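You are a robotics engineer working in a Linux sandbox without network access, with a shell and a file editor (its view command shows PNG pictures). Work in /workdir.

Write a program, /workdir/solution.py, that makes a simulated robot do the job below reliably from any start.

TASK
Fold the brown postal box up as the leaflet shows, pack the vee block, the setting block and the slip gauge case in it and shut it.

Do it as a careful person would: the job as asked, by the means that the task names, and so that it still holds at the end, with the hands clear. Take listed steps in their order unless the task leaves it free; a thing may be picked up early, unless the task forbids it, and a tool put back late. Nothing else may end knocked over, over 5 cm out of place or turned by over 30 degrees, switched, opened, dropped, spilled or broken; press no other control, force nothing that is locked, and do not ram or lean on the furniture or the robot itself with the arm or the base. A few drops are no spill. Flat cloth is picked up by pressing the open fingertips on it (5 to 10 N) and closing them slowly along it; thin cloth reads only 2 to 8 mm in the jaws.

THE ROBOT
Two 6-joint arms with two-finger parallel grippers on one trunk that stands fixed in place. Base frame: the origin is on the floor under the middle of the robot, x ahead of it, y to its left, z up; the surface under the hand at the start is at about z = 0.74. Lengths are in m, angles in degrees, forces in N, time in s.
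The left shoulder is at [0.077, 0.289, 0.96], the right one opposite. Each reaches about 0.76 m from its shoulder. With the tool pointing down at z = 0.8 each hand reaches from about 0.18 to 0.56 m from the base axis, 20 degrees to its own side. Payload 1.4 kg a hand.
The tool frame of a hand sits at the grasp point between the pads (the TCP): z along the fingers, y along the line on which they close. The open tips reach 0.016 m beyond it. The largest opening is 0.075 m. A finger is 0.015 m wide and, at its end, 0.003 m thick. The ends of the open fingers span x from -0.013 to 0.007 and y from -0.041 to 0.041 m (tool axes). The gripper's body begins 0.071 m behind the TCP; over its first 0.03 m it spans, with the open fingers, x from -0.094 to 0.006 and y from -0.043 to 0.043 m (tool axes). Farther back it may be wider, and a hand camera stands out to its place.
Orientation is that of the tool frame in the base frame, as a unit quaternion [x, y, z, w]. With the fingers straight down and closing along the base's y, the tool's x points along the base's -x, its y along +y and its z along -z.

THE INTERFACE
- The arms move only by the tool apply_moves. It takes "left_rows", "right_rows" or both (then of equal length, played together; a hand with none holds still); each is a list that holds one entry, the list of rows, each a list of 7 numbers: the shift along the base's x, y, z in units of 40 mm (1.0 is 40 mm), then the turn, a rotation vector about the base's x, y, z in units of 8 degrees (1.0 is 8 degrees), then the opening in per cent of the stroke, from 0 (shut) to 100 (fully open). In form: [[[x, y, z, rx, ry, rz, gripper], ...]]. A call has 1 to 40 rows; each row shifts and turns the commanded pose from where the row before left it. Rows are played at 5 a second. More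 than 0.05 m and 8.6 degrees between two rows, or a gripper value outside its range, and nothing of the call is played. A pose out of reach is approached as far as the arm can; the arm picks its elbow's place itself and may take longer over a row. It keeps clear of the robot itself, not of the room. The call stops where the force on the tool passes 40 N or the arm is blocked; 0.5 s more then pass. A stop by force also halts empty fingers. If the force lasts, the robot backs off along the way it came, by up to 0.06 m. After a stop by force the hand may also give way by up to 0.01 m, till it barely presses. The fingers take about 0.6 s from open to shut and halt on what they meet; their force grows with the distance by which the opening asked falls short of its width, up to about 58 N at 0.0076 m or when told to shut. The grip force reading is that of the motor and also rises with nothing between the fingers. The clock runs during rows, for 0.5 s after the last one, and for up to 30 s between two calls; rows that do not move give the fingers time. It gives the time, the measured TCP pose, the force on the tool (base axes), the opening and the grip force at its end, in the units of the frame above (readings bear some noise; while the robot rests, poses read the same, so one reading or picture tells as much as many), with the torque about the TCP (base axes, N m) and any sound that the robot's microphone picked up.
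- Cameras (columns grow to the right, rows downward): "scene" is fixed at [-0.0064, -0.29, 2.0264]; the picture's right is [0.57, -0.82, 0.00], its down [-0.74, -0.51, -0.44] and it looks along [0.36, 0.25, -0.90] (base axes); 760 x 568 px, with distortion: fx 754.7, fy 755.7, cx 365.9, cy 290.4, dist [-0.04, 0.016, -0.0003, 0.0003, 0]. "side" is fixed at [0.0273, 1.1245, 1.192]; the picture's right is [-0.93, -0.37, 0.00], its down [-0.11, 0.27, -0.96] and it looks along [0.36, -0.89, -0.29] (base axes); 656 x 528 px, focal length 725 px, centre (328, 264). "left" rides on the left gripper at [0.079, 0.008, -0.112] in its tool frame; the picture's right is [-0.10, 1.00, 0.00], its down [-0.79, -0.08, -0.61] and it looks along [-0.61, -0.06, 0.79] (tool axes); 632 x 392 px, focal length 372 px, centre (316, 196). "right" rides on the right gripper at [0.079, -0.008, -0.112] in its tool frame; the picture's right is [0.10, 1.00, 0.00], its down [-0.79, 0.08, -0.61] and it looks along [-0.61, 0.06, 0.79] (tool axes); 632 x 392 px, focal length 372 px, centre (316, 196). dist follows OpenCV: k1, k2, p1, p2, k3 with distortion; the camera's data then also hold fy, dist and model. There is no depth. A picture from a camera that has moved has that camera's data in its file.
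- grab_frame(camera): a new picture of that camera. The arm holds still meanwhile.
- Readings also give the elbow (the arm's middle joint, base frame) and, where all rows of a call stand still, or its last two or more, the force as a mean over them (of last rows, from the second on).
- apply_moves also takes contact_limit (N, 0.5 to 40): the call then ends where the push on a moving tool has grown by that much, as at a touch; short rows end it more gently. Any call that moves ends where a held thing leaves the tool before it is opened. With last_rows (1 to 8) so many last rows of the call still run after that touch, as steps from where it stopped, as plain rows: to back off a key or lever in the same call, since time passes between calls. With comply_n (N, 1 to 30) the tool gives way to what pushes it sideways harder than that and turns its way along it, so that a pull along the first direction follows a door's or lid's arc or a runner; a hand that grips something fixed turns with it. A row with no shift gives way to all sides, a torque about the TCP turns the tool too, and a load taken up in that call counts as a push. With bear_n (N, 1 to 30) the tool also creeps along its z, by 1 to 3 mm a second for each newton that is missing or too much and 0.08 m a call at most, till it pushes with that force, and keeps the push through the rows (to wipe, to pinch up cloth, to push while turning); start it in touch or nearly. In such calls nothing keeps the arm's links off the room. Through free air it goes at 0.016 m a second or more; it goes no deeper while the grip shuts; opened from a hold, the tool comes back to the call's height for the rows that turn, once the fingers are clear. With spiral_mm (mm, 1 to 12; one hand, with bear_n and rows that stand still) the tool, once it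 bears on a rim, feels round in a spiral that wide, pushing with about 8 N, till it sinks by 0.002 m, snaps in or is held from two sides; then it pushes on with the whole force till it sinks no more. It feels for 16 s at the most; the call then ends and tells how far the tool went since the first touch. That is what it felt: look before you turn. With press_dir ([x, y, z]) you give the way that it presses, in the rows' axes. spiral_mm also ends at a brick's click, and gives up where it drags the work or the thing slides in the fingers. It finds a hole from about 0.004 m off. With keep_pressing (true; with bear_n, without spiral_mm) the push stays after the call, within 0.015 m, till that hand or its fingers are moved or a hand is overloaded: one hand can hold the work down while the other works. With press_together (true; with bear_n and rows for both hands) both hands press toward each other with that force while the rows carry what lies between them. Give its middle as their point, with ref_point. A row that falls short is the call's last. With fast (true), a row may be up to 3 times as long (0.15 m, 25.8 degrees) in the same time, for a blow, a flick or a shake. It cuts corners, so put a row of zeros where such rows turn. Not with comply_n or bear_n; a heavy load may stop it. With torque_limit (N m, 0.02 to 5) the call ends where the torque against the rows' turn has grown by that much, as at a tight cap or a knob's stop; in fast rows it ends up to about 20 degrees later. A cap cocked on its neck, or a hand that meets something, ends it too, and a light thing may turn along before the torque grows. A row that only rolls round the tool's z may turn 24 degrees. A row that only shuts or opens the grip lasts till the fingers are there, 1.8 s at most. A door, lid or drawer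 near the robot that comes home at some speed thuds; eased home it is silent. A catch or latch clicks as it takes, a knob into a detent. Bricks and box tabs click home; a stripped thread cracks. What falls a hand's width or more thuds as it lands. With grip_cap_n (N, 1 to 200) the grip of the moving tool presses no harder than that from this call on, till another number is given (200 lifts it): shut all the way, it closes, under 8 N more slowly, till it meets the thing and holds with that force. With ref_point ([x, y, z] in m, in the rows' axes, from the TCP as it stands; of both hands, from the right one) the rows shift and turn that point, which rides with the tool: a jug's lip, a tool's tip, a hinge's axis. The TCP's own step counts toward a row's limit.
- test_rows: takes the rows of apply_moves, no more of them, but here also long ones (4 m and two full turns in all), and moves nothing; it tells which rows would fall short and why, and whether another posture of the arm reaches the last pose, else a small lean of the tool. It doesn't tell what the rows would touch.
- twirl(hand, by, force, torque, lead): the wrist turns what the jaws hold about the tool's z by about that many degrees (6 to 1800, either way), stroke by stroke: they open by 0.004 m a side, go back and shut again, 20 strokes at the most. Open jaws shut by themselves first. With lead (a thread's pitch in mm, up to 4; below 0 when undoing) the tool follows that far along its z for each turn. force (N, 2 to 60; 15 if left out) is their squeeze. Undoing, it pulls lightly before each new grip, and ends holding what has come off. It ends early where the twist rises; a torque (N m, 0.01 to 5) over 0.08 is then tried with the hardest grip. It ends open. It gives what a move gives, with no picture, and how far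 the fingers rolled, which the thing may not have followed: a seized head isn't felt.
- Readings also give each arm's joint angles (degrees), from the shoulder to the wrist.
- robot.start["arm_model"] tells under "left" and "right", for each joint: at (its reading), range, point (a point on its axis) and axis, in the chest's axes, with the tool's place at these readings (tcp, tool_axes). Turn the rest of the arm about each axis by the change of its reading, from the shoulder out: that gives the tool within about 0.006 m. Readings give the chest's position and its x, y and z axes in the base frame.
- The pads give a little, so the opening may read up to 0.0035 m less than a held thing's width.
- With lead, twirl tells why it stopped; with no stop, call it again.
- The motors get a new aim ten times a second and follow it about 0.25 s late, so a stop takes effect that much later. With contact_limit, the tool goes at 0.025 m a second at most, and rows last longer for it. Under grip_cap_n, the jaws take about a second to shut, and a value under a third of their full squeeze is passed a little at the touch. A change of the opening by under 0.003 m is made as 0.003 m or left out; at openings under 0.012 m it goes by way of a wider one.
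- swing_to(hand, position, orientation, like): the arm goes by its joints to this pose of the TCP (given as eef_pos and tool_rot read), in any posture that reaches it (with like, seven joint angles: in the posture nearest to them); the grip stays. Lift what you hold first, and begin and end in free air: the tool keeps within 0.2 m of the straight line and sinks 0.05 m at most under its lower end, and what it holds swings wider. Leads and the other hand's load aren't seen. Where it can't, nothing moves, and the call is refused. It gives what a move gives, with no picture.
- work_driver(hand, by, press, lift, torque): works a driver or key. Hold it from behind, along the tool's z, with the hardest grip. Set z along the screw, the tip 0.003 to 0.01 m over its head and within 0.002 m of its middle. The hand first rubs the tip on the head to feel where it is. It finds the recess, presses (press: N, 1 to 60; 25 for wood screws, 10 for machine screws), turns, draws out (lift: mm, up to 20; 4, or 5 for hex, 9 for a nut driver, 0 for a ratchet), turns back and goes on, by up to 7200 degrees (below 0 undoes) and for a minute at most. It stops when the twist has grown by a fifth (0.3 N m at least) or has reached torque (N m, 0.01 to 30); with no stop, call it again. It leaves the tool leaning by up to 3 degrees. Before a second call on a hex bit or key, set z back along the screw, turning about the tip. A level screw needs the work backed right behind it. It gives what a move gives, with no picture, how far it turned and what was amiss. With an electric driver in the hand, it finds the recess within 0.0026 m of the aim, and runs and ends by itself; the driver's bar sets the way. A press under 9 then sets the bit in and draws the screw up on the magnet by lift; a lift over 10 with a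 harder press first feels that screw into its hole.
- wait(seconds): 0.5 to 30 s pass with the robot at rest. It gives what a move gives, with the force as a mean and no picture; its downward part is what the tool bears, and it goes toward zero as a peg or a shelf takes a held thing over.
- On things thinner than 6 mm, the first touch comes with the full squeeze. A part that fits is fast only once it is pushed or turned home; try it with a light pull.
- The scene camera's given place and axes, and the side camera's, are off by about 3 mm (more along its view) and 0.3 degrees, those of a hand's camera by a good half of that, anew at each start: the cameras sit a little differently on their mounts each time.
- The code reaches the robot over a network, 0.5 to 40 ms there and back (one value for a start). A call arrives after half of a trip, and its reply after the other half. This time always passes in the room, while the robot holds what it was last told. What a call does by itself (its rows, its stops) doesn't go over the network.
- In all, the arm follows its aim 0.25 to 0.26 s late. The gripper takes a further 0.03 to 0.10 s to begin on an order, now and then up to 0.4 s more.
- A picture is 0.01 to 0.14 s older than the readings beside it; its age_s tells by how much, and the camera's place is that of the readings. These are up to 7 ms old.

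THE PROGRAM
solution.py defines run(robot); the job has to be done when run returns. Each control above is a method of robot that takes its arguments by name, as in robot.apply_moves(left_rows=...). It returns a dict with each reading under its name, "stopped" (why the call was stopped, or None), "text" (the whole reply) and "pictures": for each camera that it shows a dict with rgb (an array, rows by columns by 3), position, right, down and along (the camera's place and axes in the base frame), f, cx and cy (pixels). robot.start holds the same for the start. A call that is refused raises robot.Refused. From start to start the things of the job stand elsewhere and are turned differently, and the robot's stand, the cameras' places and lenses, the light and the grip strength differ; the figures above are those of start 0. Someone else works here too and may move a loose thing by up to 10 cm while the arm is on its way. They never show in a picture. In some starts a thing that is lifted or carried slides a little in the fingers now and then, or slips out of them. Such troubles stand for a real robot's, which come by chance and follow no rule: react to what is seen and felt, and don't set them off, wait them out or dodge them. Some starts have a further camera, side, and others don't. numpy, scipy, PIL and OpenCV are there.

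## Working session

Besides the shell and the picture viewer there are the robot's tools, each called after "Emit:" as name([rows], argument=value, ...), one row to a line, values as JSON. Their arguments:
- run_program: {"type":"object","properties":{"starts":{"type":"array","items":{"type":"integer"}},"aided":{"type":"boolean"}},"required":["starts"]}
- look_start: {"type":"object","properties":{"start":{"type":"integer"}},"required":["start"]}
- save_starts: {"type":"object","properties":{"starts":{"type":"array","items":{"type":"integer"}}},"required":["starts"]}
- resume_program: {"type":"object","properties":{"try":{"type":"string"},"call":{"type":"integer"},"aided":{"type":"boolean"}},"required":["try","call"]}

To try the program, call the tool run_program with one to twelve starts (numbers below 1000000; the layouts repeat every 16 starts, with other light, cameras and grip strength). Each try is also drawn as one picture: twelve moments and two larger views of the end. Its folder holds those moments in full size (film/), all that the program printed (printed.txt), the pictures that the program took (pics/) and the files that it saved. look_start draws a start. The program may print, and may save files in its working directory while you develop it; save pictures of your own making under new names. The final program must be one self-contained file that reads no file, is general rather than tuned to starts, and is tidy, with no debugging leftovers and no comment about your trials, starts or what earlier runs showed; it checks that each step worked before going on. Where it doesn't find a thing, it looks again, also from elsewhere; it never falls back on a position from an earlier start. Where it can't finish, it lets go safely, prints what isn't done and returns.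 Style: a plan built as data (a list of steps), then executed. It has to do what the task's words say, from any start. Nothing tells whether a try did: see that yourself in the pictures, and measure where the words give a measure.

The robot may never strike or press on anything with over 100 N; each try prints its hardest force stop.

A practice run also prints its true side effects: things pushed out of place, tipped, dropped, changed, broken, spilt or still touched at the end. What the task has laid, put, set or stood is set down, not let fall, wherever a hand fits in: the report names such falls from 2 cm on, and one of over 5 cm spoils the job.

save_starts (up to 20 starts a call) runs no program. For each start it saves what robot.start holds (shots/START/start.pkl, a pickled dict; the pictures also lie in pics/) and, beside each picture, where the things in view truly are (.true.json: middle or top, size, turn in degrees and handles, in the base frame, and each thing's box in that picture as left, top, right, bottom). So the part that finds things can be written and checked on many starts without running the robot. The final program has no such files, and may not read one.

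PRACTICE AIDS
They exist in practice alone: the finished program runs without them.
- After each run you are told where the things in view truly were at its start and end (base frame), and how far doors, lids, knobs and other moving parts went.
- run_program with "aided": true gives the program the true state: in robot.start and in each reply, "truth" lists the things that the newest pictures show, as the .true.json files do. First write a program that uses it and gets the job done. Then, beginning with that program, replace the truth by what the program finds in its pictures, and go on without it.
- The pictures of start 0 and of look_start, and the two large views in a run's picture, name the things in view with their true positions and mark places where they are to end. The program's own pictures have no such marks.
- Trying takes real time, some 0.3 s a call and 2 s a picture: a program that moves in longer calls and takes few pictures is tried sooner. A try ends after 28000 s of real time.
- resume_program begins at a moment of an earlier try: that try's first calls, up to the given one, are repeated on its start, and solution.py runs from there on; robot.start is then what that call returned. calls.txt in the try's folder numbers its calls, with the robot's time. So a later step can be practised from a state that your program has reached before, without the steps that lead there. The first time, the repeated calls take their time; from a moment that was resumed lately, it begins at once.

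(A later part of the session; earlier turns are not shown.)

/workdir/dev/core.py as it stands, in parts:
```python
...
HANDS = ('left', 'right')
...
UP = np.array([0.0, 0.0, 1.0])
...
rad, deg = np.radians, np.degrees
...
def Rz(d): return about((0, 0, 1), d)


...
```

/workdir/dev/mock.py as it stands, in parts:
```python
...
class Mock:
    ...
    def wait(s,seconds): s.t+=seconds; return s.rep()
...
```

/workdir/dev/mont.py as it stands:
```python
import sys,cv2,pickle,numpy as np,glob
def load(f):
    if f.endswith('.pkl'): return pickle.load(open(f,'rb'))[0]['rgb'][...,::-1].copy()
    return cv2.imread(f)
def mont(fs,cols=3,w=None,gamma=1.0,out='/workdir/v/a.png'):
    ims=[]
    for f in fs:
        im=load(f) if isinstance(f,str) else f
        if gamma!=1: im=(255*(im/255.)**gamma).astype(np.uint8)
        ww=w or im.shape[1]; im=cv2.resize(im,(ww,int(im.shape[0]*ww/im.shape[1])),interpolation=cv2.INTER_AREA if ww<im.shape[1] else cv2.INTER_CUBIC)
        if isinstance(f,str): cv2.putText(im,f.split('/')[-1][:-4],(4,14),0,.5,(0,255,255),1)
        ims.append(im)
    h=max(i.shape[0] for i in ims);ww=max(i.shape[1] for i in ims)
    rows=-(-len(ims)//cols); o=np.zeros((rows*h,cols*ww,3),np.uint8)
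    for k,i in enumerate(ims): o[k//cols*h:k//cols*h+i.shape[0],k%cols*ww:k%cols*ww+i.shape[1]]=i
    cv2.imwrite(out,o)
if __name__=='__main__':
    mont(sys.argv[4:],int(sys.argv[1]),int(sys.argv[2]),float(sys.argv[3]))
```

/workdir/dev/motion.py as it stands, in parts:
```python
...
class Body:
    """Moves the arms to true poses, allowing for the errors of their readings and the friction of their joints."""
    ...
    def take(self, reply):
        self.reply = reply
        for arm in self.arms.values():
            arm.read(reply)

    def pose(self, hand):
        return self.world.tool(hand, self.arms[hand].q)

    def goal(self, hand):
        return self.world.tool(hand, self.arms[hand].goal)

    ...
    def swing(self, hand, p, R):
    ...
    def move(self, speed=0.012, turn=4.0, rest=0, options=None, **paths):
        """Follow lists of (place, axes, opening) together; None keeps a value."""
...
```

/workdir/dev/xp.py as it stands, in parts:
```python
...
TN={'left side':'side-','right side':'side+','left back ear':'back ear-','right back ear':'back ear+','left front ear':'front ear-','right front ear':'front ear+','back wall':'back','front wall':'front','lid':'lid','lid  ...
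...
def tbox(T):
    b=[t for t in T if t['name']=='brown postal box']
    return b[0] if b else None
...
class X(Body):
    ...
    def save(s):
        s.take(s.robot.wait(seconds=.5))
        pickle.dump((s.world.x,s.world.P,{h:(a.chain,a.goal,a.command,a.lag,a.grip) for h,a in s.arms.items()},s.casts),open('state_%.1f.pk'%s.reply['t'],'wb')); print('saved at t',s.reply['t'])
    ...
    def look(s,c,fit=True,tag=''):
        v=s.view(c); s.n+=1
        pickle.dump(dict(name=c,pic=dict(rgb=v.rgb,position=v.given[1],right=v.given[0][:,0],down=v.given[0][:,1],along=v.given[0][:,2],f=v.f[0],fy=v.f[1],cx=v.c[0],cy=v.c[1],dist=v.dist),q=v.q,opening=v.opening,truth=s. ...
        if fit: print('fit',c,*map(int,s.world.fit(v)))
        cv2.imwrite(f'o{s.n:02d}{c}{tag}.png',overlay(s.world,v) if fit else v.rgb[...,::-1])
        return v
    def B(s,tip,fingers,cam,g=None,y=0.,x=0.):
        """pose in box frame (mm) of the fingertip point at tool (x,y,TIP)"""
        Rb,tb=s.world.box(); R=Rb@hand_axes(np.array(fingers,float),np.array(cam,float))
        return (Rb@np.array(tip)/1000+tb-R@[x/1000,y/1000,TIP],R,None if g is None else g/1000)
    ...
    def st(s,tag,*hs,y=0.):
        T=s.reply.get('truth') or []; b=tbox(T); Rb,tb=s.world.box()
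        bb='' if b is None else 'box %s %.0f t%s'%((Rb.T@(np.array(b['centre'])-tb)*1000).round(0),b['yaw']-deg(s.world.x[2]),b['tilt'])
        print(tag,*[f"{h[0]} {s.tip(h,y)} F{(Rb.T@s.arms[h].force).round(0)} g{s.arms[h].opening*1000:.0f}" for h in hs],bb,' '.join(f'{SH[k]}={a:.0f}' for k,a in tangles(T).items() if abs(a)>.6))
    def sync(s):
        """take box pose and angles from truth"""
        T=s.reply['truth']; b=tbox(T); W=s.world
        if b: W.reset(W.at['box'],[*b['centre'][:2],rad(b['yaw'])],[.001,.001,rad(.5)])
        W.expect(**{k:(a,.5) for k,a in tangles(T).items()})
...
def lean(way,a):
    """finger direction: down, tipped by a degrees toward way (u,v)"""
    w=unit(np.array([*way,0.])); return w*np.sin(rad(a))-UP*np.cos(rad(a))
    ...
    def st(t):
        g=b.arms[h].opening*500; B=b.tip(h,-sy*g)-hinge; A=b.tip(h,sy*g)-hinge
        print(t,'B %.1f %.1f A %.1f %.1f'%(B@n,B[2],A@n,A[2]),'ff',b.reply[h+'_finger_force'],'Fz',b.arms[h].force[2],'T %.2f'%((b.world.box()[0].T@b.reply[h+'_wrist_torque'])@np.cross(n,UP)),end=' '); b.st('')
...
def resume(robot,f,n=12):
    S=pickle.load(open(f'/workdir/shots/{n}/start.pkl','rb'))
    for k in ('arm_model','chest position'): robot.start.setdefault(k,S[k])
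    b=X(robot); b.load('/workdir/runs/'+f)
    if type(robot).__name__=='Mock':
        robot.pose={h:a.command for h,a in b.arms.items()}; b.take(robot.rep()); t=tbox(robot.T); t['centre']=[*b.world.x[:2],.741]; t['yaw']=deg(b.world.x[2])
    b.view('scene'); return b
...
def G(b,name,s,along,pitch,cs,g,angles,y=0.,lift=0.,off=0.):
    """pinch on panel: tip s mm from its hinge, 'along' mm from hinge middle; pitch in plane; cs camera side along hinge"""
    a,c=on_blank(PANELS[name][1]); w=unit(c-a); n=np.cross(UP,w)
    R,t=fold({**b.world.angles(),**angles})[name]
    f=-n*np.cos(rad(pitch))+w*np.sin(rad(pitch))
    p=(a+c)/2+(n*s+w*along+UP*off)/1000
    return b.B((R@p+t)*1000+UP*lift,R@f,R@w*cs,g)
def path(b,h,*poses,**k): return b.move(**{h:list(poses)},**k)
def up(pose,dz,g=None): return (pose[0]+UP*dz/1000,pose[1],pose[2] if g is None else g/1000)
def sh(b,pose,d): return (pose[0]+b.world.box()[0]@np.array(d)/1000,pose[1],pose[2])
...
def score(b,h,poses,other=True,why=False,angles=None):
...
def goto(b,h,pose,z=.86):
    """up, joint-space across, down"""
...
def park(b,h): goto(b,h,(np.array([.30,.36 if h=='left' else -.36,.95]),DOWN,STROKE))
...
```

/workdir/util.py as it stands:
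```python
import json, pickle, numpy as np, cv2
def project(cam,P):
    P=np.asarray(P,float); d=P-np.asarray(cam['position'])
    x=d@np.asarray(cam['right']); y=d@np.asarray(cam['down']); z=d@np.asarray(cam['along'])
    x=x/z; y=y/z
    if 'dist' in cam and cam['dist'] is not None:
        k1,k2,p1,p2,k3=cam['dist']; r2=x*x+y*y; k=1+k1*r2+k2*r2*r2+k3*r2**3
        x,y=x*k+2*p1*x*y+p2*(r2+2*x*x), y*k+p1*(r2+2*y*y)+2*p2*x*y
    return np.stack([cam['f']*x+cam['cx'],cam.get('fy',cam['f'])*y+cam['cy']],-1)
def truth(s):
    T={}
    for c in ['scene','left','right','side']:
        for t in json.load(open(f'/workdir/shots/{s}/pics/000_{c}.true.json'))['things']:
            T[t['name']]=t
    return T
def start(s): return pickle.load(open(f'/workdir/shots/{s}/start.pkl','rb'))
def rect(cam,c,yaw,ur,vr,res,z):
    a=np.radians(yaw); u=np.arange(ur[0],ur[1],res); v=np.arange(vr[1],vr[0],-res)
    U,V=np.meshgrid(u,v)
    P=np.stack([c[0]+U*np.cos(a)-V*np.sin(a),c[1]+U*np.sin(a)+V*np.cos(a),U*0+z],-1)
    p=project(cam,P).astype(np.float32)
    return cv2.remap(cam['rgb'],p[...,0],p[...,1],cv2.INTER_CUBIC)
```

Emit:
resume_program(try="014_start15", call=17, aided=true)

```text
start 15: the program ran to its end; ended at 51 s after 26 calls; force stops 0; side effects: none; picture: runs/016_start15/film.png
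truly, at the start (base frame, m): brown postal box middle [0.428, 0.008, 0.741], turned -45.0 degrees; vee block middle [0.608, -0.138, 0.752], turned -61.0 degrees; brown postal box inside top [0.429, 0.009, 0.743], turned -45.0 degrees; setting block middle [0.703, -0.279, 0.75], turned 60.0 degrees; slip gauge case middle [0.664, -0.053, 0.751], turned 60.0 degrees; brown postal box left side middle [0.357, 0.08, 0.741], turned to 0.0 degrees (shut 90.0, open 0.0); brown postal box left front ear middle [0.292, 0.015, 0.741], turned to 0.0 degrees (shut 90.0, open 0.0); brown postal box inner wall middle [0.332, -0.087, 0.741], turned to -0.0 degrees (shut 90.0, open 0.0); brown postal box right front ear middle [0.434, -0.128, 0.741], turned to 0.0 degrees (shut 90.0, open 0.0); brown postal box left back ear middle [0.422, 0.143, 0.741], turned to 0.0 degrees (shut 90.0, open 0.0); brown postal box wall top middle [0.348, -0.071, 0.741], turned to -0.0 degrees (shut 90.0, open 0.0); brown postal box front wall middle [0.364, -0.056, 0.741], turned to -0.0 degrees (shut 90.0, open 0.0); brown postal box back wall middle [0.493, 0.072, 0.741], turned to -0.0 degrees (shut 90.0, open 0.0); brown postal box right side middle [0.499, -0.063, 0.741], turned to 0.0 degrees (shut 90.0, open 0.0); brown postal box left lid wing middle [0.491, 0.199, 0.741], turned to 0.0 degrees (shut 90.0, open 0.0); brown postal box lid middle [0.554, 0.132, 0.741], turned to -0.0 degrees (shut 90.0, open 0.0)
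truly, at the end (base frame, m): brown postal box middle [0.442, -0.005, 0.742], turned -44.0 degrees; vee block middle [0.608, -0.138, 0.752], turned -61.0 degrees; brown postal box inside top [0.443, -0.004, 0.743], turned -44.0 degrees; setting block middle [0.703, -0.279, 0.75], turned 60.0 degrees; slip gauge case middle [0.664, -0.053, 0.751], turned 60.0 degrees; brown postal box left side middle [0.37, 0.065, 0.742], turned to 1.3 degrees (shut 90.0, open 0.0); brown postal box inner wall middle [0.347, -0.102, 0.741], turned to -1.3 degrees (shut 90.0, open 0.0); brown postal box wall top middle [0.363, -0.086, 0.742], turned to -1.2 degrees (shut 90.0, open 0.0); brown postal box left back ear middle [0.433, 0.129, 0.742], turned to 0.0 degrees (shut 90.0, open 0.0); brown postal box front wall middle [0.378, -0.07, 0.742], turned to -0.6 degrees (shut 90.0, open 0.0); brown postal box left front ear middle [0.306, 0.0, 0.743], turned to -0.0 degrees (shut 90.0, open 0.0); brown postal box back wall middle [0.505, 0.06, 0.742], turned to 0.1 degrees (shut 90.0, open 0.0); brown postal box right front ear middle [0.449, -0.141, 0.743], turned to 0.3 degrees (shut 90.0, open 0.0); brown postal box left lid wing middle [0.502, 0.186, 0.742], turned to 0.0 degrees (shut 90.0, open 0.0); brown postal box right side middle [0.514, -0.075, 0.742], turned to 0.0 degrees (shut 90.0, open 0.0); brown postal box lid middle [0.565, 0.121, 0.742], turned to 0.2 degrees (shut 90.0, open 0.0)
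truly, parts that move: brown postal box left side turns from 90 (shut) to 0 (open) degrees: 0 at the start, 0 to 1.3 on the way, 1.3 at the end; brown postal box left front ear turns from 90 (shut) to 0 (open) degrees: 0 at the start, 0 to 0 on the way, -0 at the end; brown postal box inner wall turns from 90 (shut) to 0 (open) degrees: -0 at the start, -7.2 to -0 on the way, -1.3 at the end; brown postal box right front ear turns from 90 (shut) to 0 (open) degrees: 0 at the start, 0 to 0.3 on the way, 0.3 at the end; brown postal box left back ear turns from 90 (shut) to 0 (open) degrees: 0 at the start, 0 to 0 on the way, 0 at the end; brown postal box wall top turns from 90 (shut) to 0 (open) degrees: -0 at the start, -7.2 to -0 on the way, -1.2 at the end; brown postal box front wall turns from 90 (shut) to 0 (open) degrees: -0 at the start, -5.3 to -0 on the way, -0.6 at the end; brown postal box back wall turns from 90 (shut) to 0 (open) degrees: -0 at the start, -1.1 to 0.1 on the way, 0.1 at the end
seesaw r [ -14.1 -135.5   -9.3] F[ 0. -1.  6.] g0 box [-1. -8. 37.] -1 t15 in=-7 tp=-7 fr=-5 bk=-1
in l [-73.4  30.5  30.6] F[-3.  0.  1.] g60 box [-1. -8. 38.] -1 t15 in=-7 tp=-7 fr=-5 bk=-1
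off l [-74.5  30.6  29.1] F[-2.  0.  2.] g60 box [ 0. -1. 11.] -1 t4 in=-2 s-=1 tp=-2 fr=-2 bk=-1 lid=-1
saved at t 40.7
g50 ff0.3 l [-81.6  28.6  23.7] F[0. 1. 4.] g50 box [ 4. -1.  8.] 0 t2 s-=1 in=-2 tp=-1 fr=-1 bk=-1 lid=-1
g40 ff0.6 l [-83.8  28.1  20.2] F[ 1. -0.  4.] g40 box [ 9. -1.  7.] 0 t2 s-=1 in=-2 tp=-1 fr=-1 bk=-1 lid=-1
g32 ff0.2 l [-86.8  27.6  16.7] F[1. 0. 3.] g32 box [12. -0.  5.] 0 t1 s-=1 in=-1 tp=-1 fr=-1 bk=-1
g26 ff0.1 l [-88.9  27.6  14.2] F[1. 1. 2.] g26 box [15. -0.  4.] 0 t0 s-=1 in=-1 tp=-1 fr=-1
g20 ff0.0 l [-90.   27.1  13.7] F[ 1. -0.  2.] g20 box [18. -0.  2.] 1 t0 s-=1 in=-1 tp=-1
g14 ff0.0 l [-92.2  27.   10.1] F[1. 0. 4.] g14 box [18. -0.  2.] 1 t0 s-=1 in=-1 tp=-1
g8 ff0.0 l [-93.2  27.6   8.6] F[ 1. -2.  3.] g8 box [18. -0.  2.] 1 t0 s-=1 in=-1 tp=-1
g2 ff0.1 l [-93.8  27.5   8.1] F[ 2. -0.  3.] g2 box [18. -0.  2.] 1 t0 s-=1 in=-1 tp=-1
```

```bash
cd /workdir; python3 dev/mont.py 4 450 0.6 runs/016_start15/o*.png
```

```text
(no output)
```

View /workdir/v/a.png

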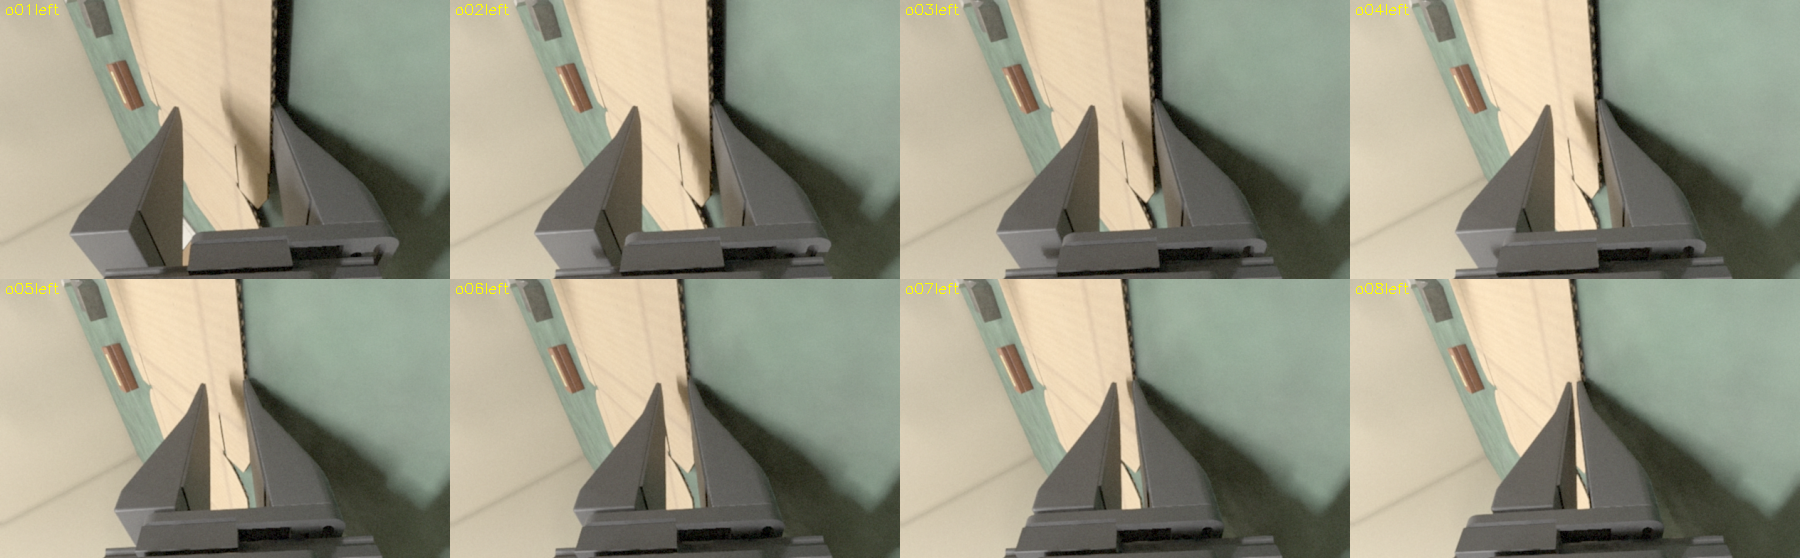

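```bash
cd /workdir && cat > solution.py <<'E'
import sys; sys.path.insert(0,'/workdir/dev')
from xp import *
def run(robot):
    b=resume(robot,'014_start15/state_22.2.pk',15)
    F=lambda az:[b.B((-10,-135,z),-UP,Rz(az)@(1,0,0),0) for z in (25,-10)]
    a=(-180,); goto(b,'right',F(*a)[0]); path(b,'right',F(*a)[1],speed=.005,rest=2); b.st('seesaw','right')
    S=lambda a,g,off=0,lift=0:G(b,'side-',12,al,pi,cs,g,{'side-':a},off=off,lift=lift)
    al,pi,cs=30,0,-1
    z=(tbox(b.reply['truth'])['centre'][2]-.74)*1000+6
    s0=sh(b,S(35,60,0,z-12),(3,0,0))
    goto(b,'left',sh(b,s0,(-35,0,0)))
    path(b,'left',s0,rest=1,speed=.008); b.st('in','left')
    path(b,'left',(None,None,0),rest=1,options=dict(grip_cap_n=30)); b.st('shut','left')
    b.move(right=[F(*a)[0]],left=[S(40,0)],speed=.006); b.st('off','left')
    park(b,'right')
    for a in (55,70,90):
        path(b,'left',*[S(x,0) for x in np.linspace(a-10,a,3)],rest=1); b.st(f'a {a} T{b.reply["left_wrist_torque"]}','left')
    path(b,'left',S(90,45),rest=3); b.st('open','left')
    b.take(robot.wait(seconds=5)); b.st('5s'); b.sync(); b.look('left',False); b.look('scene',False)
    path(b,'left',S(80,40));path(b,'left',S(80,0),rest=3)
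    path(b,'left',*[S(x,0) for x in np.linspace(85,106,4)],rest=1); b.st(f'106','left')
    path(b,'left',S(106,45),rest=3); b.st('open','left')
    b.take(robot.wait(seconds=5)); b.st('5s'); b.sync(); b.save()
E
python3 dev/mock.py 15
```

```text
mock ok 42.599999999999994 19
```

Emit:
resume_program(try="014_start15", call=17, aided=true)

```text
start 15: the program ran to its end; ended at 72 s after 21 calls; force stops 2, the hardest at 40 N; side effects: post box is still touched; picture: runs/017_start15/film.png
truly, at the start (base frame, m): brown postal box middle [0.428, 0.008, 0.741], turned -45.0 degrees; vee block middle [0.608, -0.138, 0.752], turned -61.0 degrees; brown postal box inside top [0.429, 0.009, 0.743], turned -45.0 degrees; setting block middle [0.703, -0.279, 0.75], turned 60.0 degrees; slip gauge case middle [0.664, -0.053, 0.751], turned 60.0 degrees; brown postal box left side middle [0.357, 0.08, 0.741], turned to 0.0 degrees (shut 90.0, open 0.0); brown postal box left front ear middle [0.292, 0.015, 0.741], turned to 0.0 degrees (shut 90.0, open 0.0); brown postal box inner wall middle [0.332, -0.087, 0.741], turned to -0.0 degrees (shut 90.0, open 0.0); brown postal box right front ear middle [0.434, -0.128, 0.741], turned to 0.0 degrees (shut 90.0, open 0.0); brown postal box left back ear middle [0.422, 0.143, 0.741], turned to 0.0 degrees (shut 90.0, open 0.0); brown postal box wall top middle [0.348, -0.071, 0.741], turned to -0.0 degrees (shut 90.0, open 0.0); brown postal box front wall middle [0.364, -0.056, 0.741], turned to -0.0 degrees (shut 90.0, open 0.0); brown postal box back wall middle [0.493, 0.072, 0.741], turned to -0.0 degrees (shut 90.0, open 0.0); brown postal box right side middle [0.499, -0.063, 0.741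], turned to 0.0 degrees (shut 90.0, open 0.0); brown postal box left lid wing middle [0.491, 0.199, 0.741], turned to 0.0 degrees (shut 90.0, open 0.0); brown postal box lid middle [0.554, 0.132, 0.741], turned to -0.0 degrees (shut 90.0, open 0.0)
truly, at the end (base frame, m): brown postal box middle [0.428, 0.006, 0.741], turned -45.0 degrees; vee block middle [0.608, -0.138, 0.752], turned -61.0 degrees; brown postal box inside top [0.429, 0.007, 0.743], turned -45.0 degrees; setting block middle [0.703, -0.279, 0.75], turned 60.0 degrees; slip gauge case middle [0.664, -0.053, 0.751], turned 60.0 degrees; brown postal box left side middle [0.357, 0.077, 0.742], turned to 0.0 degrees (shut 90.0, open 0.0); brown postal box left back ear middle [0.422, 0.14, 0.742], turned to 0.5 degrees (shut 90.0, open 0.0); brown postal box back wall middle [0.493, 0.069, 0.742], turned to 0.0 degrees (shut 90.0, open 0.0); brown postal box left front ear middle [0.292, 0.013, 0.742], turned to 0.1 degrees (shut 90.0, open 0.0); brown postal box left lid wing middle [0.491, 0.196, 0.742], turned to 0.1 degrees (shut 90.0, open 0.0); brown postal box front wall middle [0.363, -0.058, 0.742], turned to 0.5 degrees (shut 90.0, open 0.0); brown postal box lid middle [0.553, 0.129, 0.742], turned to -0.0 degrees (shut 90.0, open 0.0); brown postal box wall top middle [0.347, -0.074, 0.742], turned to -1.1 degrees (shut 90.0, open 0.0); brown postal box inner wall middle [0.331, -0.089, 0.741], turned to -1.3 degrees (shut 90.0, open 0.0); brown postal box right side middle [0.498, -0.066, 0.742], turned to -0.0 degrees (shut 90.0, open 0.0); brown postal box right back ear middle [0.562, -0.003, 0.742], turned to 0.1 degrees (shut 90.0, open 0.0)
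truly, parts that move: brown postal box left side turns from 90 (shut) to 0 (open) degrees: 0 at the start, 0 to 0 on the way, 0 at the end; brown postal box left front ear turns from 90 (shut) to 0 (open) degrees: 0 at the start, 0 to 0.1 on the way, 0.1 at the end; brown postal box inner wall turns from 90 (shut) to 0 (open) degrees: -0 at the start, -6.7 to -0 on the way, -1.3 at the end; brown postal box right front ear turns from 90 (shut) to 0 (open) degrees: 0 at the start, 0 to 0 on the way, -0 at the end; brown postal box left back ear turns from 90 (shut) to 0 (open) degrees: 0 at the start, 0 to 0.5 on the way, 0.5 at the end; brown postal box wall top turns from 90 (shut) to 0 (open) degrees: -0 at the start, -6.7 to -0 on the way, -1.1 at the end; brown postal box front wall turns from 90 (shut) to 0 (open) degrees: -0 at the start, -4.8 to 0.5 on the way, 0.5 at the end; brown postal box back wall turns from 90 (shut) to 0 (open) degrees: -0 at the start, -0.5 to 0.1 on the way, 0 at the end
seesaw r [ -14.3 -136.9   -6.4] F[ 0. -1.  6.] g0 box [-1. -2. 18.] -1 t5 in=-7 tp=-7 fr=-5
STOP stopped in row 22 (left hand): the force on the tool passed its limit at 40 N (the readings are from after the stop); the commanded pose is now the measured one
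STOP stopped in row 5 (left hand): the force on the tool passed its limit at 40 N (the readings are from after the stop); the commanded pose is now the measured one
in l [-122.7   26.6   26.5] F[ 1.  0. -0.] g60 box [-0. -3. 19.] -1 t6 in=-7 tp=-7 fr=-5
shut l [-122.9   26.7   26.3] F[1. 0. 1.] g0 box [-0. -3. 19.] -1 t6 in=-7 tp=-7 fr=-5
off l [-90.1  30.3   8.9] F[-1.  0.  3.] g0 box [-1. -1.  2.] 0 t0 in=-1 tp=-1 fr=-1
a 55 T[-0.09, -0.06, 0.01] l [-87.7  30.8  11.5] F[-2. -1. -3.] g0 box [-1. -1.  2.] 0 t0 tp=-1 in=-1
a 70 T[-0.06, -0.04, -0.07] l [-87.8  28.6  10.3] F[-4. -2.  3.] g0 box [-1. -1.  2.] 0 t0 tp=-1 in=-1
a 90 T[-0.1, -0.04, -0.03] l [-84.6  28.5  11.3] F[-5. -2.  2.] g0 box [-1. -1.  2.] 0 t0 tp=-1 in=-1
open l [-85.3  28.5  11.6] F[-4. -1.  1.] g45 box [-1. -1.  2.] 0 t0 tp=-1 in=-1
5s box [-1. -1.  2.] 0 t0 tp=-1 in=-1
106 l [-79.3  30.   10.8] F[-6. -1.  1.] g0 box [-1. -1.  2.] 0 t0 tp=-1 in=-1
open l [-96.3  28.8  18.4] F[-4.  1.  5.] g45 box [ 1. -1.  1.] 0 t0 tp=-1 in=-1
5s box [ 1. -1.  1.] 0 t0 tp=-1 in=-1
saved at t 71.7
```

```bash
cd /workdir && cat >> dev/xp.py <<'E'
def tz(b,name): return ([t for t in b.reply['truth'] if t['name'][17:] in TN and TN[t['name'][17:]]==name][0]['centre'][2]-.74)*1000
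E
cat > solution.py <<'E'
import sys; sys.path.insert(0,'/workdir/dev')
from xp import *
def run(robot):
    b=resume(robot,'014_start15/state_22.2.pk',15)
    F=lambda z:b.B((-10,-135,z),-UP,(-1,0,0),0)
    goto(b,'right',F(25))
    for z in (-12,-13,-14,-15,-16,-17):
        path(b,'right',F(z),speed=.005,rest=1)
        if tz(b,'side-')>35: break
    b.st('seesaw','right')
    S=lambda a,g,off=0,lift=0:G(b,'side-',12,al,pi,cs,g,{'side-':a},off=off,lift=lift)
    al,pi,cs=30,0,-1
    z=max(40,tz(b,'side-')+7)
    s0=sh(b,S(35,50,0,z-12),(3,0,0))
    goto(b,'left',sh(b,s0,(-45,0,0)))
    path(b,'left',s0,rest=1,speed=.008); b.st('in','left')
    path(b,'left',(None,None,0),rest=1,options=dict(grip_cap_n=30)); b.st('shut','left'); b.look('left',False); b.look('scene',False)
    b.move(right=[F(25)],left=[S(40,0)],speed=.006); b.st('off','left')
    park(b,'right')
    for a in (55,70,90):
        path(b,'left',*[S(x,0) for x in np.linspace(a-10,a,3)],rest=1); b.st(f'a {a} T{b.reply["left_wrist_torque"]}','left')
    path(b,'left',S(90,45),rest=3); b.st('open','left')
    b.take(robot.wait(seconds=5)); b.st('5s'); b.sync(); b.look('left',False); b.look('scene',False)
    path(b,'left',S(80,40));path(b,'left',S(80,0),rest=3)
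    path(b,'left',*[S(x,0) for x in np.linspace(85,106,4)],rest=1); b.st(f'106','left')
    path(b,'left',S(106,45),rest=3); b.st('open','left')
    b.take(robot.wait(seconds=5)); b.st('5s'); b.sync(); b.save()
E
python3 dev/mock.py 15
```

```text
mock ok 47.29999999999999 24
```

Emit:
resume_program(try="014_start15", call=17, aided=true)

```text
start 15: the program ran to its end; ended at 75 s after 25 calls; force stops 0; side effects: post box is still touched; picture: runs/018_start15/film.png
truly, at the start (base frame, m): brown postal box middle [0.428, 0.008, 0.741], turned -45.0 degrees; vee block middle [0.608, -0.138, 0.752], turned -61.0 degrees; brown postal box inside top [0.429, 0.009, 0.743], turned -45.0 degrees; setting block middle [0.703, -0.279, 0.75], turned 60.0 degrees; slip gauge case middle [0.664, -0.053, 0.751], turned 60.0 degrees; brown postal box left side middle [0.357, 0.08, 0.741], turned to 0.0 degrees (shut 90.0, open 0.0); brown postal box left front ear middle [0.292, 0.015, 0.741], turned to 0.0 degrees (shut 90.0, open 0.0); brown postal box inner wall middle [0.332, -0.087, 0.741], turned to -0.0 degrees (shut 90.0, open 0.0); brown postal box right front ear middle [0.434, -0.128, 0.741], turned to 0.0 degrees (shut 90.0, open 0.0); brown postal box left back ear middle [0.422, 0.143, 0.741], turned to 0.0 degrees (shut 90.0, open 0.0); brown postal box wall top middle [0.348, -0.071, 0.741], turned to -0.0 degrees (shut 90.0, open 0.0); brown postal box front wall middle [0.364, -0.056, 0.741], turned to -0.0 degrees (shut 90.0, open 0.0); brown postal box back wall middle [0.493, 0.072, 0.741], turned to -0.0 degrees (shut 90.0, open 0.0); brown postal box right side middle [0.499, -0.063, 0.741], turned to 0.0 degrees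 (shut 90.0, open 0.0); brown postal box left lid wing middle [0.491, 0.199, 0.741], turned to 0.0 degrees (shut 90.0, open 0.0); brown postal box lid middle [0.554, 0.132, 0.741], turned to -0.0 degrees (shut 90.0, open 0.0)
truly, at the end (base frame, m): brown postal box middle [0.454, -0.023, 0.742], turned -42.0 degrees; vee block middle [0.608, -0.138, 0.752], turned -61.0 degrees; brown postal box inside top [0.455, -0.022, 0.743], turned -42.0 degrees; setting block middle [0.703, -0.279, 0.75], turned 60.0 degrees; slip gauge case middle [0.664, -0.053, 0.751], turned 60.0 degrees; brown postal box left side middle [0.384, 0.039, 0.756], turned to 48.9 degrees (shut 90.0, open 0.0); brown postal box left back ear middle [0.444, 0.106, 0.756], turned to -0.0 degrees (shut 90.0, open 0.0); brown postal box back wall middle [0.515, 0.045, 0.742], turned to 0.2 degrees (shut 90.0, open 0.0); brown postal box left front ear middle [0.323, -0.029, 0.756], turned to -0.0 degrees (shut 90.0, open 0.0); brown postal box left lid wing middle [0.505, 0.171, 0.742], turned to 0.0 degrees (shut 90.0, open 0.0); brown postal box front wall middle [0.394, -0.091, 0.742], turned to -0.6 degrees (shut 90.0, open 0.0); brown postal box lid middle [0.571, 0.108, 0.742], turned to -0.1 degrees (shut 90.0, open 0.0); brown postal box wall top middle [0.379, -0.108, 0.742], turned to 0.3 degrees (shut 90.0, open 0.0); brown postal box inner wall middle [0.364, -0.124, 0.741], turned to -0.6 degrees (shut 90.0, open 0.0); brown postal box right side middle [0.529, -0.09, 0.742], turned to 0.0 degrees (shut 90.0, open 0.0); brown postal box right back ear middle [0.589, -0.023, 0.742], turned to 0.5 degrees (shut 90.0, open 0.0)
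truly, parts that move: brown postal box left side turns from 90 (shut) to 0 (open) degrees: 0 at the start, 0 to 100.1 on the way, 48.9 at the end; brown postal box left front ear turns from 90 (shut) to 0 (open) degrees: 0 at the start, 0 to 0 on the way, -0 at the end; brown postal box inner wall turns from 90 (shut) to 0 (open) degrees: -0 at the start, -9.1 to -0 on the way, -0.6 at the end; brown postal box right front ear turns from 90 (shut) to 0 (open) degrees: 0 at the start, 0 to 0.3 on the way, 0.3 at the end; brown postal box left back ear turns from 90 (shut) to 0 (open) degrees: 0 at the start, 0 to 0 on the way, -0 at the end; brown postal box wall top turns from 90 (shut) to 0 (open) degrees: -0 at the start, -9.9 to 0.3 on the way, 0.3 at the end; brown postal box front wall turns from 90 (shut) to 0 (open) degrees: -0 at the start, -18.3 to 0.6 on the way, -0.6 at the end; brown postal box back wall turns from 90 (shut) to 0 (open) degrees: -0 at the start, -2.5 to 0.6 on the way, 0.2 at the end
seesaw r [ -14.2 -135.3   -9.8] F[ 0. -0.  6.] g0 box [-2. -9. 41.] -1 t17 in=-7 tp=-7 fr=-5
in l [-86.8  32.1  41.8] F[-3.  0.  3.] g50 box [-2. -9. 41.] -1 t17 in=-7 tp=-7 fr=-5
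shut l [-88.9  27.7  36.1] F[-0. -1.  1.] g2 box [-3. -9. 27.] 0 t4 in=-9 tp=-10 fr=-18 s-=34 bk=-2 lid=-1
off l [-86.1  29.9  14.3] F[-3.  0.  4.] g2 box [ 1. -4.  6.] 1 t2 s-=36 in=-1 bk=-2 lid=-1
a 55 T[-0.39, -0.08, 0.06] l [-77.8  30.9  21.1] F[ 0. -0.  1.] g2 box [ 8. -4.  8.] 1 t3 s-=48 bk=-2 lid=-1 in=-1
a 70 T[-0.3, -0.09, -0.01] l [-76.4  29.7  19.2] F[-5. -1.  3.] g2 box [ 9. -5.  5.] 1 t2 s-=65 bk=-2 lid=-1 in=-1
a 90 T[-0.42, 0.06, -0.01] l [-70.4  28.8  19.8] F[-7. -1.  3.] g2 box [10. -6.  2.] 1 t1 s-=85
open l [-81.1  31.5  12.7] F[-3. -1.  0.] g45 box [19. -6.  3.] 1 t1 s-=41 fr=-3
5s box [19. -6.  3.] 1 t1 s-=41 fr=-3
106 l [-63.8  30.   26.8] F[-8. -1.  6.] g2 box [11. -1.  2.] 0 t0 s-=100
open l [-76.9  30.3  17.2] F[-3. -0.  4.] g45 box [21.  2.  2.] 2 t0 s-=49
5s box [21.  2.  2.] 2 t0 s-=49
saved at t 75.0
```

```bash
cd /workdir && tail -1 runs/018_start15/calls.txt; cat > solution.py <<'E'
import sys; sys.path.insert(0,'/workdir/dev')
from xp import *
def run(robot):
    b=resume(robot,'018_start15/state_75.0.pk',15)
    S=lambda a,g,off=0,lift=0:G(b,'side-',14,0,0,-1,g,{'side-':a},off=off,lift=lift)
    path(b,'left',up((*b.goal('left'),.04),50),S(55,40,0,40),S(55,30,8)); path(b,'left',S(55,0),rest=3); b.st('grip','left')
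    path(b,'left',sh(b,S(55,0),(-85,15,0)),rest=1); b.st('moved','left'); b.sync()
    for hold in (1,25):
        path(b,'left',*[S(x,0) for x in np.linspace(60,105,9)],rest=1); b.st(f'105 T{b.reply["left_wrist_torque"]}','left')
        b.take(robot.wait(seconds=hold)); b.st(f'held T{b.reply["left_wrist_torque"]}')
        path(b,'left',*[S(x,0) for x in np.linspace(100,65,7)],rest=1); b.st(f'65 T{b.reply["left_wrist_torque"]}')
        path(b,'left',S(65,25),rest=3); b.st('open','left'); b.sync()
        if hold==1: path(b,'left',S(65,0),rest=3)
    path(b,'left',S(65,25,0,50))
    P=lambda z:b.B((30,-20,z),lean((0,1),15),(0,-1,0),0)
    goto(b,'right',P(25)); path(b,'right',P(-18),speed=.006); b.st('pin','right')
    T=lambda a,l,z=0:b.B((-81.5-30*np.cos(rad(a))-4*np.sin(rad(a)),0,1.5+30*np.sin(rad(a))-1.5*np.cos(rad(a))+z),lean((1,0),l),(0,-1,0),0)
    print(score(b,'left',[T(180,10)],why=True))
    path(b,'left',T(20,35,40),T(20,35))
    path(b,'left',*[T(a,35-a/7) for a in range(30,141,10)],rest=2); b.st('push140','left')
    path(b,'left',*[T(a,35-a/7) for a in range(130,39,-10)],rest=2); b.st('back','left')
    path(b,'left',*[T(a,35-a/7) for a in range(50,171,10)],T(175,10,-5),rest=2); b.st('push175','left')
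    path(b,'left',*[T(a,35-a/7) for a in range(170,49,-10)],rest=2); b.st('back','left')
    path(b,'left',*[T(a,35-a/7) for a in range(60,171,10)],T(175,10,-25),rest=2); b.st('push180','left')
    path(b,'left',*[T(a,35-a/7) for a in range(170,59,-10)],rest=2); b.st('back','left')
    b.take(robot.wait(seconds=20)); b.st('20s'); b.sync(); b.save()
E
python3 dev/mock.py 15
```

```text
42 75.0 s wait

mock ok 106.70000000000002 25
```

Emit:
resume_program(try="018_start15", call=42, aided=true)

```text
start 15: the program ran to its end; ended at 184 s after 25 calls; force stops 0; side effects: post box is still touched; picture: runs/019_start15/film.png
truly, at the start (base frame, m): brown postal box middle [0.428, 0.008, 0.741], turned -45.0 degrees; vee block middle [0.608, -0.138, 0.752], turned -61.0 degrees; brown postal box inside top [0.429, 0.009, 0.743], turned -45.0 degrees; setting block middle [0.703, -0.279, 0.75], turned 60.0 degrees; slip gauge case middle [0.664, -0.053, 0.751], turned 60.0 degrees; brown postal box left side middle [0.357, 0.08, 0.741], turned to 0.0 degrees (shut 90.0, open 0.0); brown postal box left front ear middle [0.292, 0.015, 0.741], turned to 0.0 degrees (shut 90.0, open 0.0); brown postal box inner wall middle [0.332, -0.087, 0.741], turned to -0.0 degrees (shut 90.0, open 0.0); brown postal box right front ear middle [0.434, -0.128, 0.741], turned to 0.0 degrees (shut 90.0, open 0.0); brown postal box left back ear middle [0.422, 0.143, 0.741], turned to 0.0 degrees (shut 90.0, open 0.0); brown postal box wall top middle [0.348, -0.071, 0.741], turned to -0.0 degrees (shut 90.0, open 0.0); brown postal box front wall middle [0.364, -0.056, 0.741], turned to -0.0 degrees (shut 90.0, open 0.0); brown postal box back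 wall middle [0.493, 0.072, 0.741], turned to -0.0 degrees (shut 90.0, open 0.0); brown postal box right side middle [0.499, -0.063, 0.741], turned to 0.0 degrees (shut 90.0, open 0.0); brown postal box left lid wing middle [0.491, 0.199, 0.741], turned to 0.0 degrees (shut 90.0, open 0.0); brown postal box lid middle [0.554, 0.132, 0.741], turned to -0.0 degrees (shut 90.0, open 0.0)
truly, at the end (base frame, m): brown postal box middle [0.391, 0.05, 0.741], turned -43.0 degrees; vee block middle [0.608, -0.138, 0.752], turned -61.0 degrees; brown postal box inside top [0.392, 0.051, 0.743], turned -43.0 degrees; setting block middle [0.703, -0.279, 0.75], turned 60.0 degrees; slip gauge case middle [0.664, -0.053, 0.751], turned 60.0 degrees; brown postal box left side middle [0.323, 0.112, 0.758], turned to 58.8 degrees (shut 90.0, open 0.0); brown postal box front wall middle [0.329, -0.017, 0.741], turned to -0.0 degrees (shut 90.0, open 0.0); brown postal box right side middle [0.465, -0.018, 0.742], turned to 0.0 degrees (shut 90.0, open 0.0); brown postal box wall top middle [0.314, -0.033, 0.742], turned to 0.5 degrees (shut 90.0, open 0.0); brown postal box right front ear middle [0.403, -0.086, 0.742], turned to 1.0 degrees (shut 90.0, open 0.0); brown postal box left back ear middle [0.384, 0.178, 0.758], turned to -0.0 degrees (shut 90.0, open 0.0); brown postal box left front ear middle [0.262, 0.044, 0.758], turned to -0.0 degrees (shut 90.0, open 0.0); brown postal box inner wall middle [0.299, -0.05, 0.742], turned to -0.1 degrees (shut 90.0, open 0.0); brown postal box back wall middle [0.452, 0.117, 0.741], turned to -0.0 degrees (shut 90.0, open 0.0); brown postal box right back ear middle [0.526, 0.048, 0.742], turned to 0.6 degrees (shut 90.0,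 open 0.0); brown postal box left lid wing middle [0.445, 0.243, 0.742], turned to 0.1 degrees (shut 90.0, open 0.0)
truly, parts that move: brown postal box left side turns from 90 (shut) to 0 (open) degrees: 0 at the start, 0 to 101.2 on the way, 58.8 at the end; brown postal box left front ear turns from 90 (shut) to 0 (open) degrees: 0 at the start, 0 to 0 on the way, -0 at the end; brown postal box inner wall turns from 90 (shut) to 0 (open) degrees: -0 at the start, -9.1 to -0 on the way, -0.1 at the end; brown postal box right front ear turns from 90 (shut) to 0 (open) degrees: 0 at the start, 0 to 1 on the way, 1 at the end; brown postal box left back ear turns from 90 (shut) to 0 (open) degrees: 0 at the start, 0 to 0 on the way, -0 at the end; brown postal box wall top turns from 90 (shut) to 0 (open) degrees: -0 at the start, -9.9 to 0.5 on the way, 0.5 at the end; brown postal box front wall turns from 90 (shut) to 0 (open) degrees: -0 at the start, -18.3 to 0.6 on the way, -0 at the end; brown postal box back wall turns from 90 (shut) to 0 (open) degrees: -0 at the start, -2.5 to 0.6 on the way, -0 at the end
grip l [-90.2  -1.6  12.2] F[-0. -0.  3.] g2 box [-6. -2.  2.] 0 t0 s-=54 fr=-2
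moved l [-177.4   14.    11.5] F[ 3. -0. -4.] g2 box [-93.  14.   3.] 0 t0 s-=54 fr=-2
105 T[-0.07, -0.18, -0.13] l [-70.2   0.9  19.4] F[-5. -0.  4.] g2 box [8. 2. 2.] 0 t0 s-=101 fr=-1
held T[-0.07, -0.18, -0.09] box [8. 2. 2.] 0 t0 s-=101 fr=-1
65 T[0.01, 0.1, 0.07] box [-6. -2.  4.] -1 t1 s-=64 fr=-3
open l [-89.3  -1.   14.4] F[ 2.  1. -4.] g25 box [-6. -3.  3.] -1 t1 s-=55 fr=-3
105 T[-0.03, -0.3, -0.12] l [-68.4   1.9  23.3] F[-5. -1.  7.] g2 box [9. 4. 2.] 0 t0 s-=101 fr=-1
held T[-0.09, -0.21, -0.12] box [9. 4. 2.] 0 t0 s-=101
65 T[0.02, 0.13, 0.09] box [-2. -1.  2.] 0 t0 s-=64 fr=-2
open l [-88.3  -0.7  15.8] F[ 3.  0. -1.] g26 box [-2. -1.  2.] 0 t1 s-=59 fr=-2
pin r [ 22.4 -22.    3.7] F[-1. -4. 15.] g0 box [6. 1. 1.] 0 t0 s-=59 fe+=1
{'joint': 45, 'table': 49, 'chest': 82, 'arm': -18, 'box': 30}
push140 l [-62.1   0.5  24.9] F[-5. -1.  1.] g0 box [6. 1. 1.] 0 t0 s-=59 fe+=1
back l [-110.9   -2.1   22.2] F[ 2. -1.  3.] g0 box [6. 1. 1.] 0 t0 s-=59 fe+=1
push175 l [-54.8   1.2  14.7] F[-4. -0.  1.] g0 box [6. 1. 1.] 0 t0 s-=59 fe+=1
back l [-114.7   -2.4   36.2] F[-0. -2.  2.] g0 box [6. 1. 1.] 0 t0 s-=59 fe+=1
push180 l [-59.2  -0.5   3.9] F[-7.  0.  9.] g0 box [6. 1. 1.] 0 t0 s-=59 fe+=1
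back l [-107.8   -1.3   44.1] F[ 4.  1. -2.] g0 box [6. 1. 1.] 0 t0 s-=59 fe+=1
20s box [6. 1. 1.] 0 t0 s-=59 fe+=1
saved at t 184.4
```

```bash
cd /workdir && tail -1 runs/019_start15/calls.txt; cat >> dev/xp.py <<'E'
def _take(s,reply):
    Body.take(s,reply); t=reply.get('text','').split('\n')
    odd=[l for l in t if not l.startswith(('left_','right_','t:','chest','truth')) and l.strip()]
    for l in odd:
        k=''.join(c for c in l if not c.isdigit())
        if k not in SEEN: SEEN.add(k); print('TEXT',l[:400])
SEEN=set(); X.take=_take
def reseat(b):
    for a in b.arms.values(): a.goal=a.q
    for h in HANDS: b.swing(h,b.pose(h)[0]+[0,0,.05],b.pose(h)[1])
E
cat > solution.py <<'E'
import sys; sys.path.insert(0,'/workdir/dev')
from xp import *
def run(robot):
    b=resume(robot,'019_start15/state_184.4.pk',15); reseat(b)
    T=lambda a,l,z=0:b.B((-81.5-28*np.cos(rad(a))-4*np.sin(rad(a)),20,1.5+28*np.sin(rad(a))-1.5*np.cos(rad(a))+z),lean((1,0),l),(0,-1,0),0)
    P=lambda z:b.B((65,-20,z),lean((-1,1),25),(0,-1,0),0)
    goto(b,'left',T(20,35,30))
    goto(b,'right',P(25)); path(b,'right',P(-18),speed=.006); b.st('pin','right'); b.sync()
    print('best',score(b,'left',[T(180,10)],why=True))
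    path(b,'left',T(20,35,5)); path(b,'left',sh(b,T(20,35),(-8,0,0)))
    for top,z in ((120,0),(140,0),(160,0),(175,-5),(175,-25)):
        path(b,'left',*[T(a,35-a/7) for a in range(40,top,10)],T(top,35-top/7,z),rest=2); b.st(f'push{top}','left')
        path(b,'left',*[T(a,35-a/7) for a in range(top,39,-15)],rest=2); b.st('back','left')
    b.take(robot.wait(seconds=20)); b.st('20s'); b.sync(); b.save()
E
python3 dev/mock.py 15
```

```text
67 184.4 s wait
best {'joint': 48, 'table': 49, 'chest': 97, 'arm': 68, 'box': 51}
mock ok 65.8 20
```

Emit:
resume_program(try="019_start15", call=67, aided=true)

```text
start 15: the program ran to its end; ended at 248 s after 20 calls; force stops 0; side effects: post box is still touched; picture: runs/020_start15/film.png
truly, at the start (base frame, m): brown postal box middle [0.428, 0.008, 0.741], turned -45.0 degrees; vee block middle [0.608, -0.138, 0.752], turned -61.0 degrees; brown postal box inside top [0.429, 0.009, 0.743], turned -45.0 degrees; setting block middle [0.703, -0.279, 0.75], turned 60.0 degrees; slip gauge case middle [0.664, -0.053, 0.751], turned 60.0 degrees; brown postal box left side middle [0.357, 0.08, 0.741], turned to 0.0 degrees (shut 90.0, open 0.0); brown postal box left front ear middle [0.292, 0.015, 0.741], turned to 0.0 degrees (shut 90.0, open 0.0); brown postal box inner wall middle [0.332, -0.087, 0.741], turned to -0.0 degrees (shut 90.0, open 0.0); brown postal box right front ear middle [0.434, -0.128, 0.741], turned to 0.0 degrees (shut 90.0, open 0.0); brown postal box left back ear middle [0.422, 0.143, 0.741], turned to 0.0 degrees (shut 90.0, open 0.0); brown postal box wall top middle [0.348, -0.071, 0.741], turned to -0.0 degrees (shut 90.0, open 0.0); brown postal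 box front wall middle [0.364, -0.056, 0.741], turned to -0.0 degrees (shut 90.0, open 0.0); brown postal box back wall middle [0.493, 0.072, 0.741], turned to -0.0 degrees (shut 90.0, open 0.0); brown postal box right side middle [0.499, -0.063, 0.741], turned to 0.0 degrees (shut 90.0, open 0.0); brown postal box left lid wing middle [0.491, 0.199, 0.741], turned to 0.0 degrees (shut 90.0, open 0.0); brown postal box lid middle [0.554, 0.132, 0.741], turned to -0.0 degrees (shut 90.0, open 0.0)
truly, at the end (base frame, m): brown postal box middle [0.392, 0.052, 0.742], turned -43.0 degrees; vee block middle [0.608, -0.138, 0.752], turned -61.0 degrees; brown postal box inside top [0.393, 0.053, 0.743], turned -43.0 degrees; setting block middle [0.703, -0.279, 0.75], turned 60.0 degrees; slip gauge case middle [0.664, -0.053, 0.751], turned 60.0 degrees; brown postal box left side middle [0.325, 0.114, 0.758], turned to 58.8 degrees (shut 90.0, open 0.0); brown postal box right side middle [0.466, -0.016, 0.742], turned to 1.4 degrees (shut 90.0, open 0.0); brown postal box right front ear middle [0.404, -0.083, 0.742], turned to 1.0 degrees (shut 90.0, open 0.0); brown postal box left back ear middle [0.386, 0.18, 0.758], turned to -0.0 degrees (shut 90.0, open 0.0); brown postal box front wall middle [0.331, -0.015, 0.741], turned to -0.0 degrees (shut 90.0, open 0.0); brown postal box left front ear middle [0.263, 0.047, 0.758], turned to -0.0 degrees (shut 90.0, open 0.0); brown postal box wall top middle [0.315, -0.031, 0.742], turned to 0.5 degrees (shut 90.0, open 0.0); brown postal box right back ear middle [0.527, 0.05, 0.742], turned to 0.6 degrees (shut 90.0, open 0.0); brown postal box inner wall middle [0.3, -0.047, 0.742], turned to -0.1 degrees (shut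 90.0, open 0.0); brown postal box back wall middle [0.454, 0.119, 0.742], turned to 0.0 degrees (shut 90.0, open 0.0); brown postal box left lid wing middle [0.447, 0.245, 0.742], turned to 0.1 degrees (shut 90.0, open 0.0)
truly, parts that move: brown postal box left side turns from 90 (shut) to 0 (open) degrees: 0 at the start, 0 to 101.2 on the way, 58.8 at the end; brown postal box left front ear turns from 90 (shut) to 0 (open) degrees: 0 at the start, 0 to 0 on the way, -0 at the end; brown postal box inner wall turns from 90 (shut) to 0 (open) degrees: -0 at the start, -0.6 to -0 on the way, -0.1 at the end; brown postal box right front ear turns from 90 (shut) to 0 (open) degrees: 0 at the start, 0 to 1 on the way, 1 at the end; brown postal box left back ear turns from 90 (shut) to 0 (open) degrees: 0 at the start, 0 to 0 on the way, -0 at the end; brown postal box wall top turns from 90 (shut) to 0 (open) degrees: -0 at the start, -0 to 0.5 on the way, 0.5 at the end; brown postal box front wall turns from 90 (shut) to 0 (open) degrees: -0 at the start, -3.1 to -0 on the way, -0 at the end; brown postal box back wall turns from 90 (shut) to 0 (open) degrees: -0 at the start, -0.3 to 0.6 on the way, 0 at the end
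TEXT left joints allow a turn about the tool's z of: [200.0, -50.0]
TEXT right joints allow a turn about the tool's z of: [130.0, -110.0]
pin r [ 67.2 -22.8   2.7] F[ 1. -7. 12.] g0 box [0. 0. 2.] 0 t0 s-=59 fe+=1
best {'joint': 48, 'table': 49, 'chest': 97, 'arm': 74, 'box': 28}
push120 l [-83.7  18.1  21.4] F[-7. -1.  3.] g0 box [0. 0. 1.] 0 t0 s-=84 fe+=1
back l [-107.9   17.7   17.1] F[ 0. -1.  3.] g0 box [0. 0. 2.] 0 t0 s-=59 fe+=1
push140 l [-81.8  17.6  14.7] F[-8. -0.  3.] g0 box [-1.  1.  1.] 0 t0 s-=88 fe+=1
back l [-105.1   18.7   21.2] F[ 2. -1.  1.] g0 box [-1.  1.  2.] 0 t0 s-=59 fe+=1
push160 l [-80.4  17.5   6.2] F[-10.  -1.   4.] g0 box [0. 1. 1.] 0 t0 s-=94 fe+=1
back l [-109.5   18.1   15.7] F[ 1. -1.  2.] g0 box [0. 1. 2.] 0 t0 s-=59 s+=1 fe+=1
push175 l [-80.6  16.8   1.7] F[-10.  -0.  10.] g0 box [0. 1. 1.] 0 t0 s-=98 s+=1 fe+=1
back l [-110.1   18.    15.2] F[ 0. -1.  2.] g0 box [0. 1. 2.] 0 t0 s-=59 s+=1 fe+=1
push175 l [-80.8  16.2   1.4] F[-14.   1.  26.] g0 box [0. 1. 1.] 0 t0 s-=99 s+=1 fe+=1
back l [-109.5   17.3   16. ] F[-0. -1.  2.] g0 box [-1.  2.  2.] 0 t0 s-=59 s+=1 fe+=1
20s box [-1.  2.  2.] 0 t0 s-=59 s+=1 fe+=1
saved at t 247.9
```

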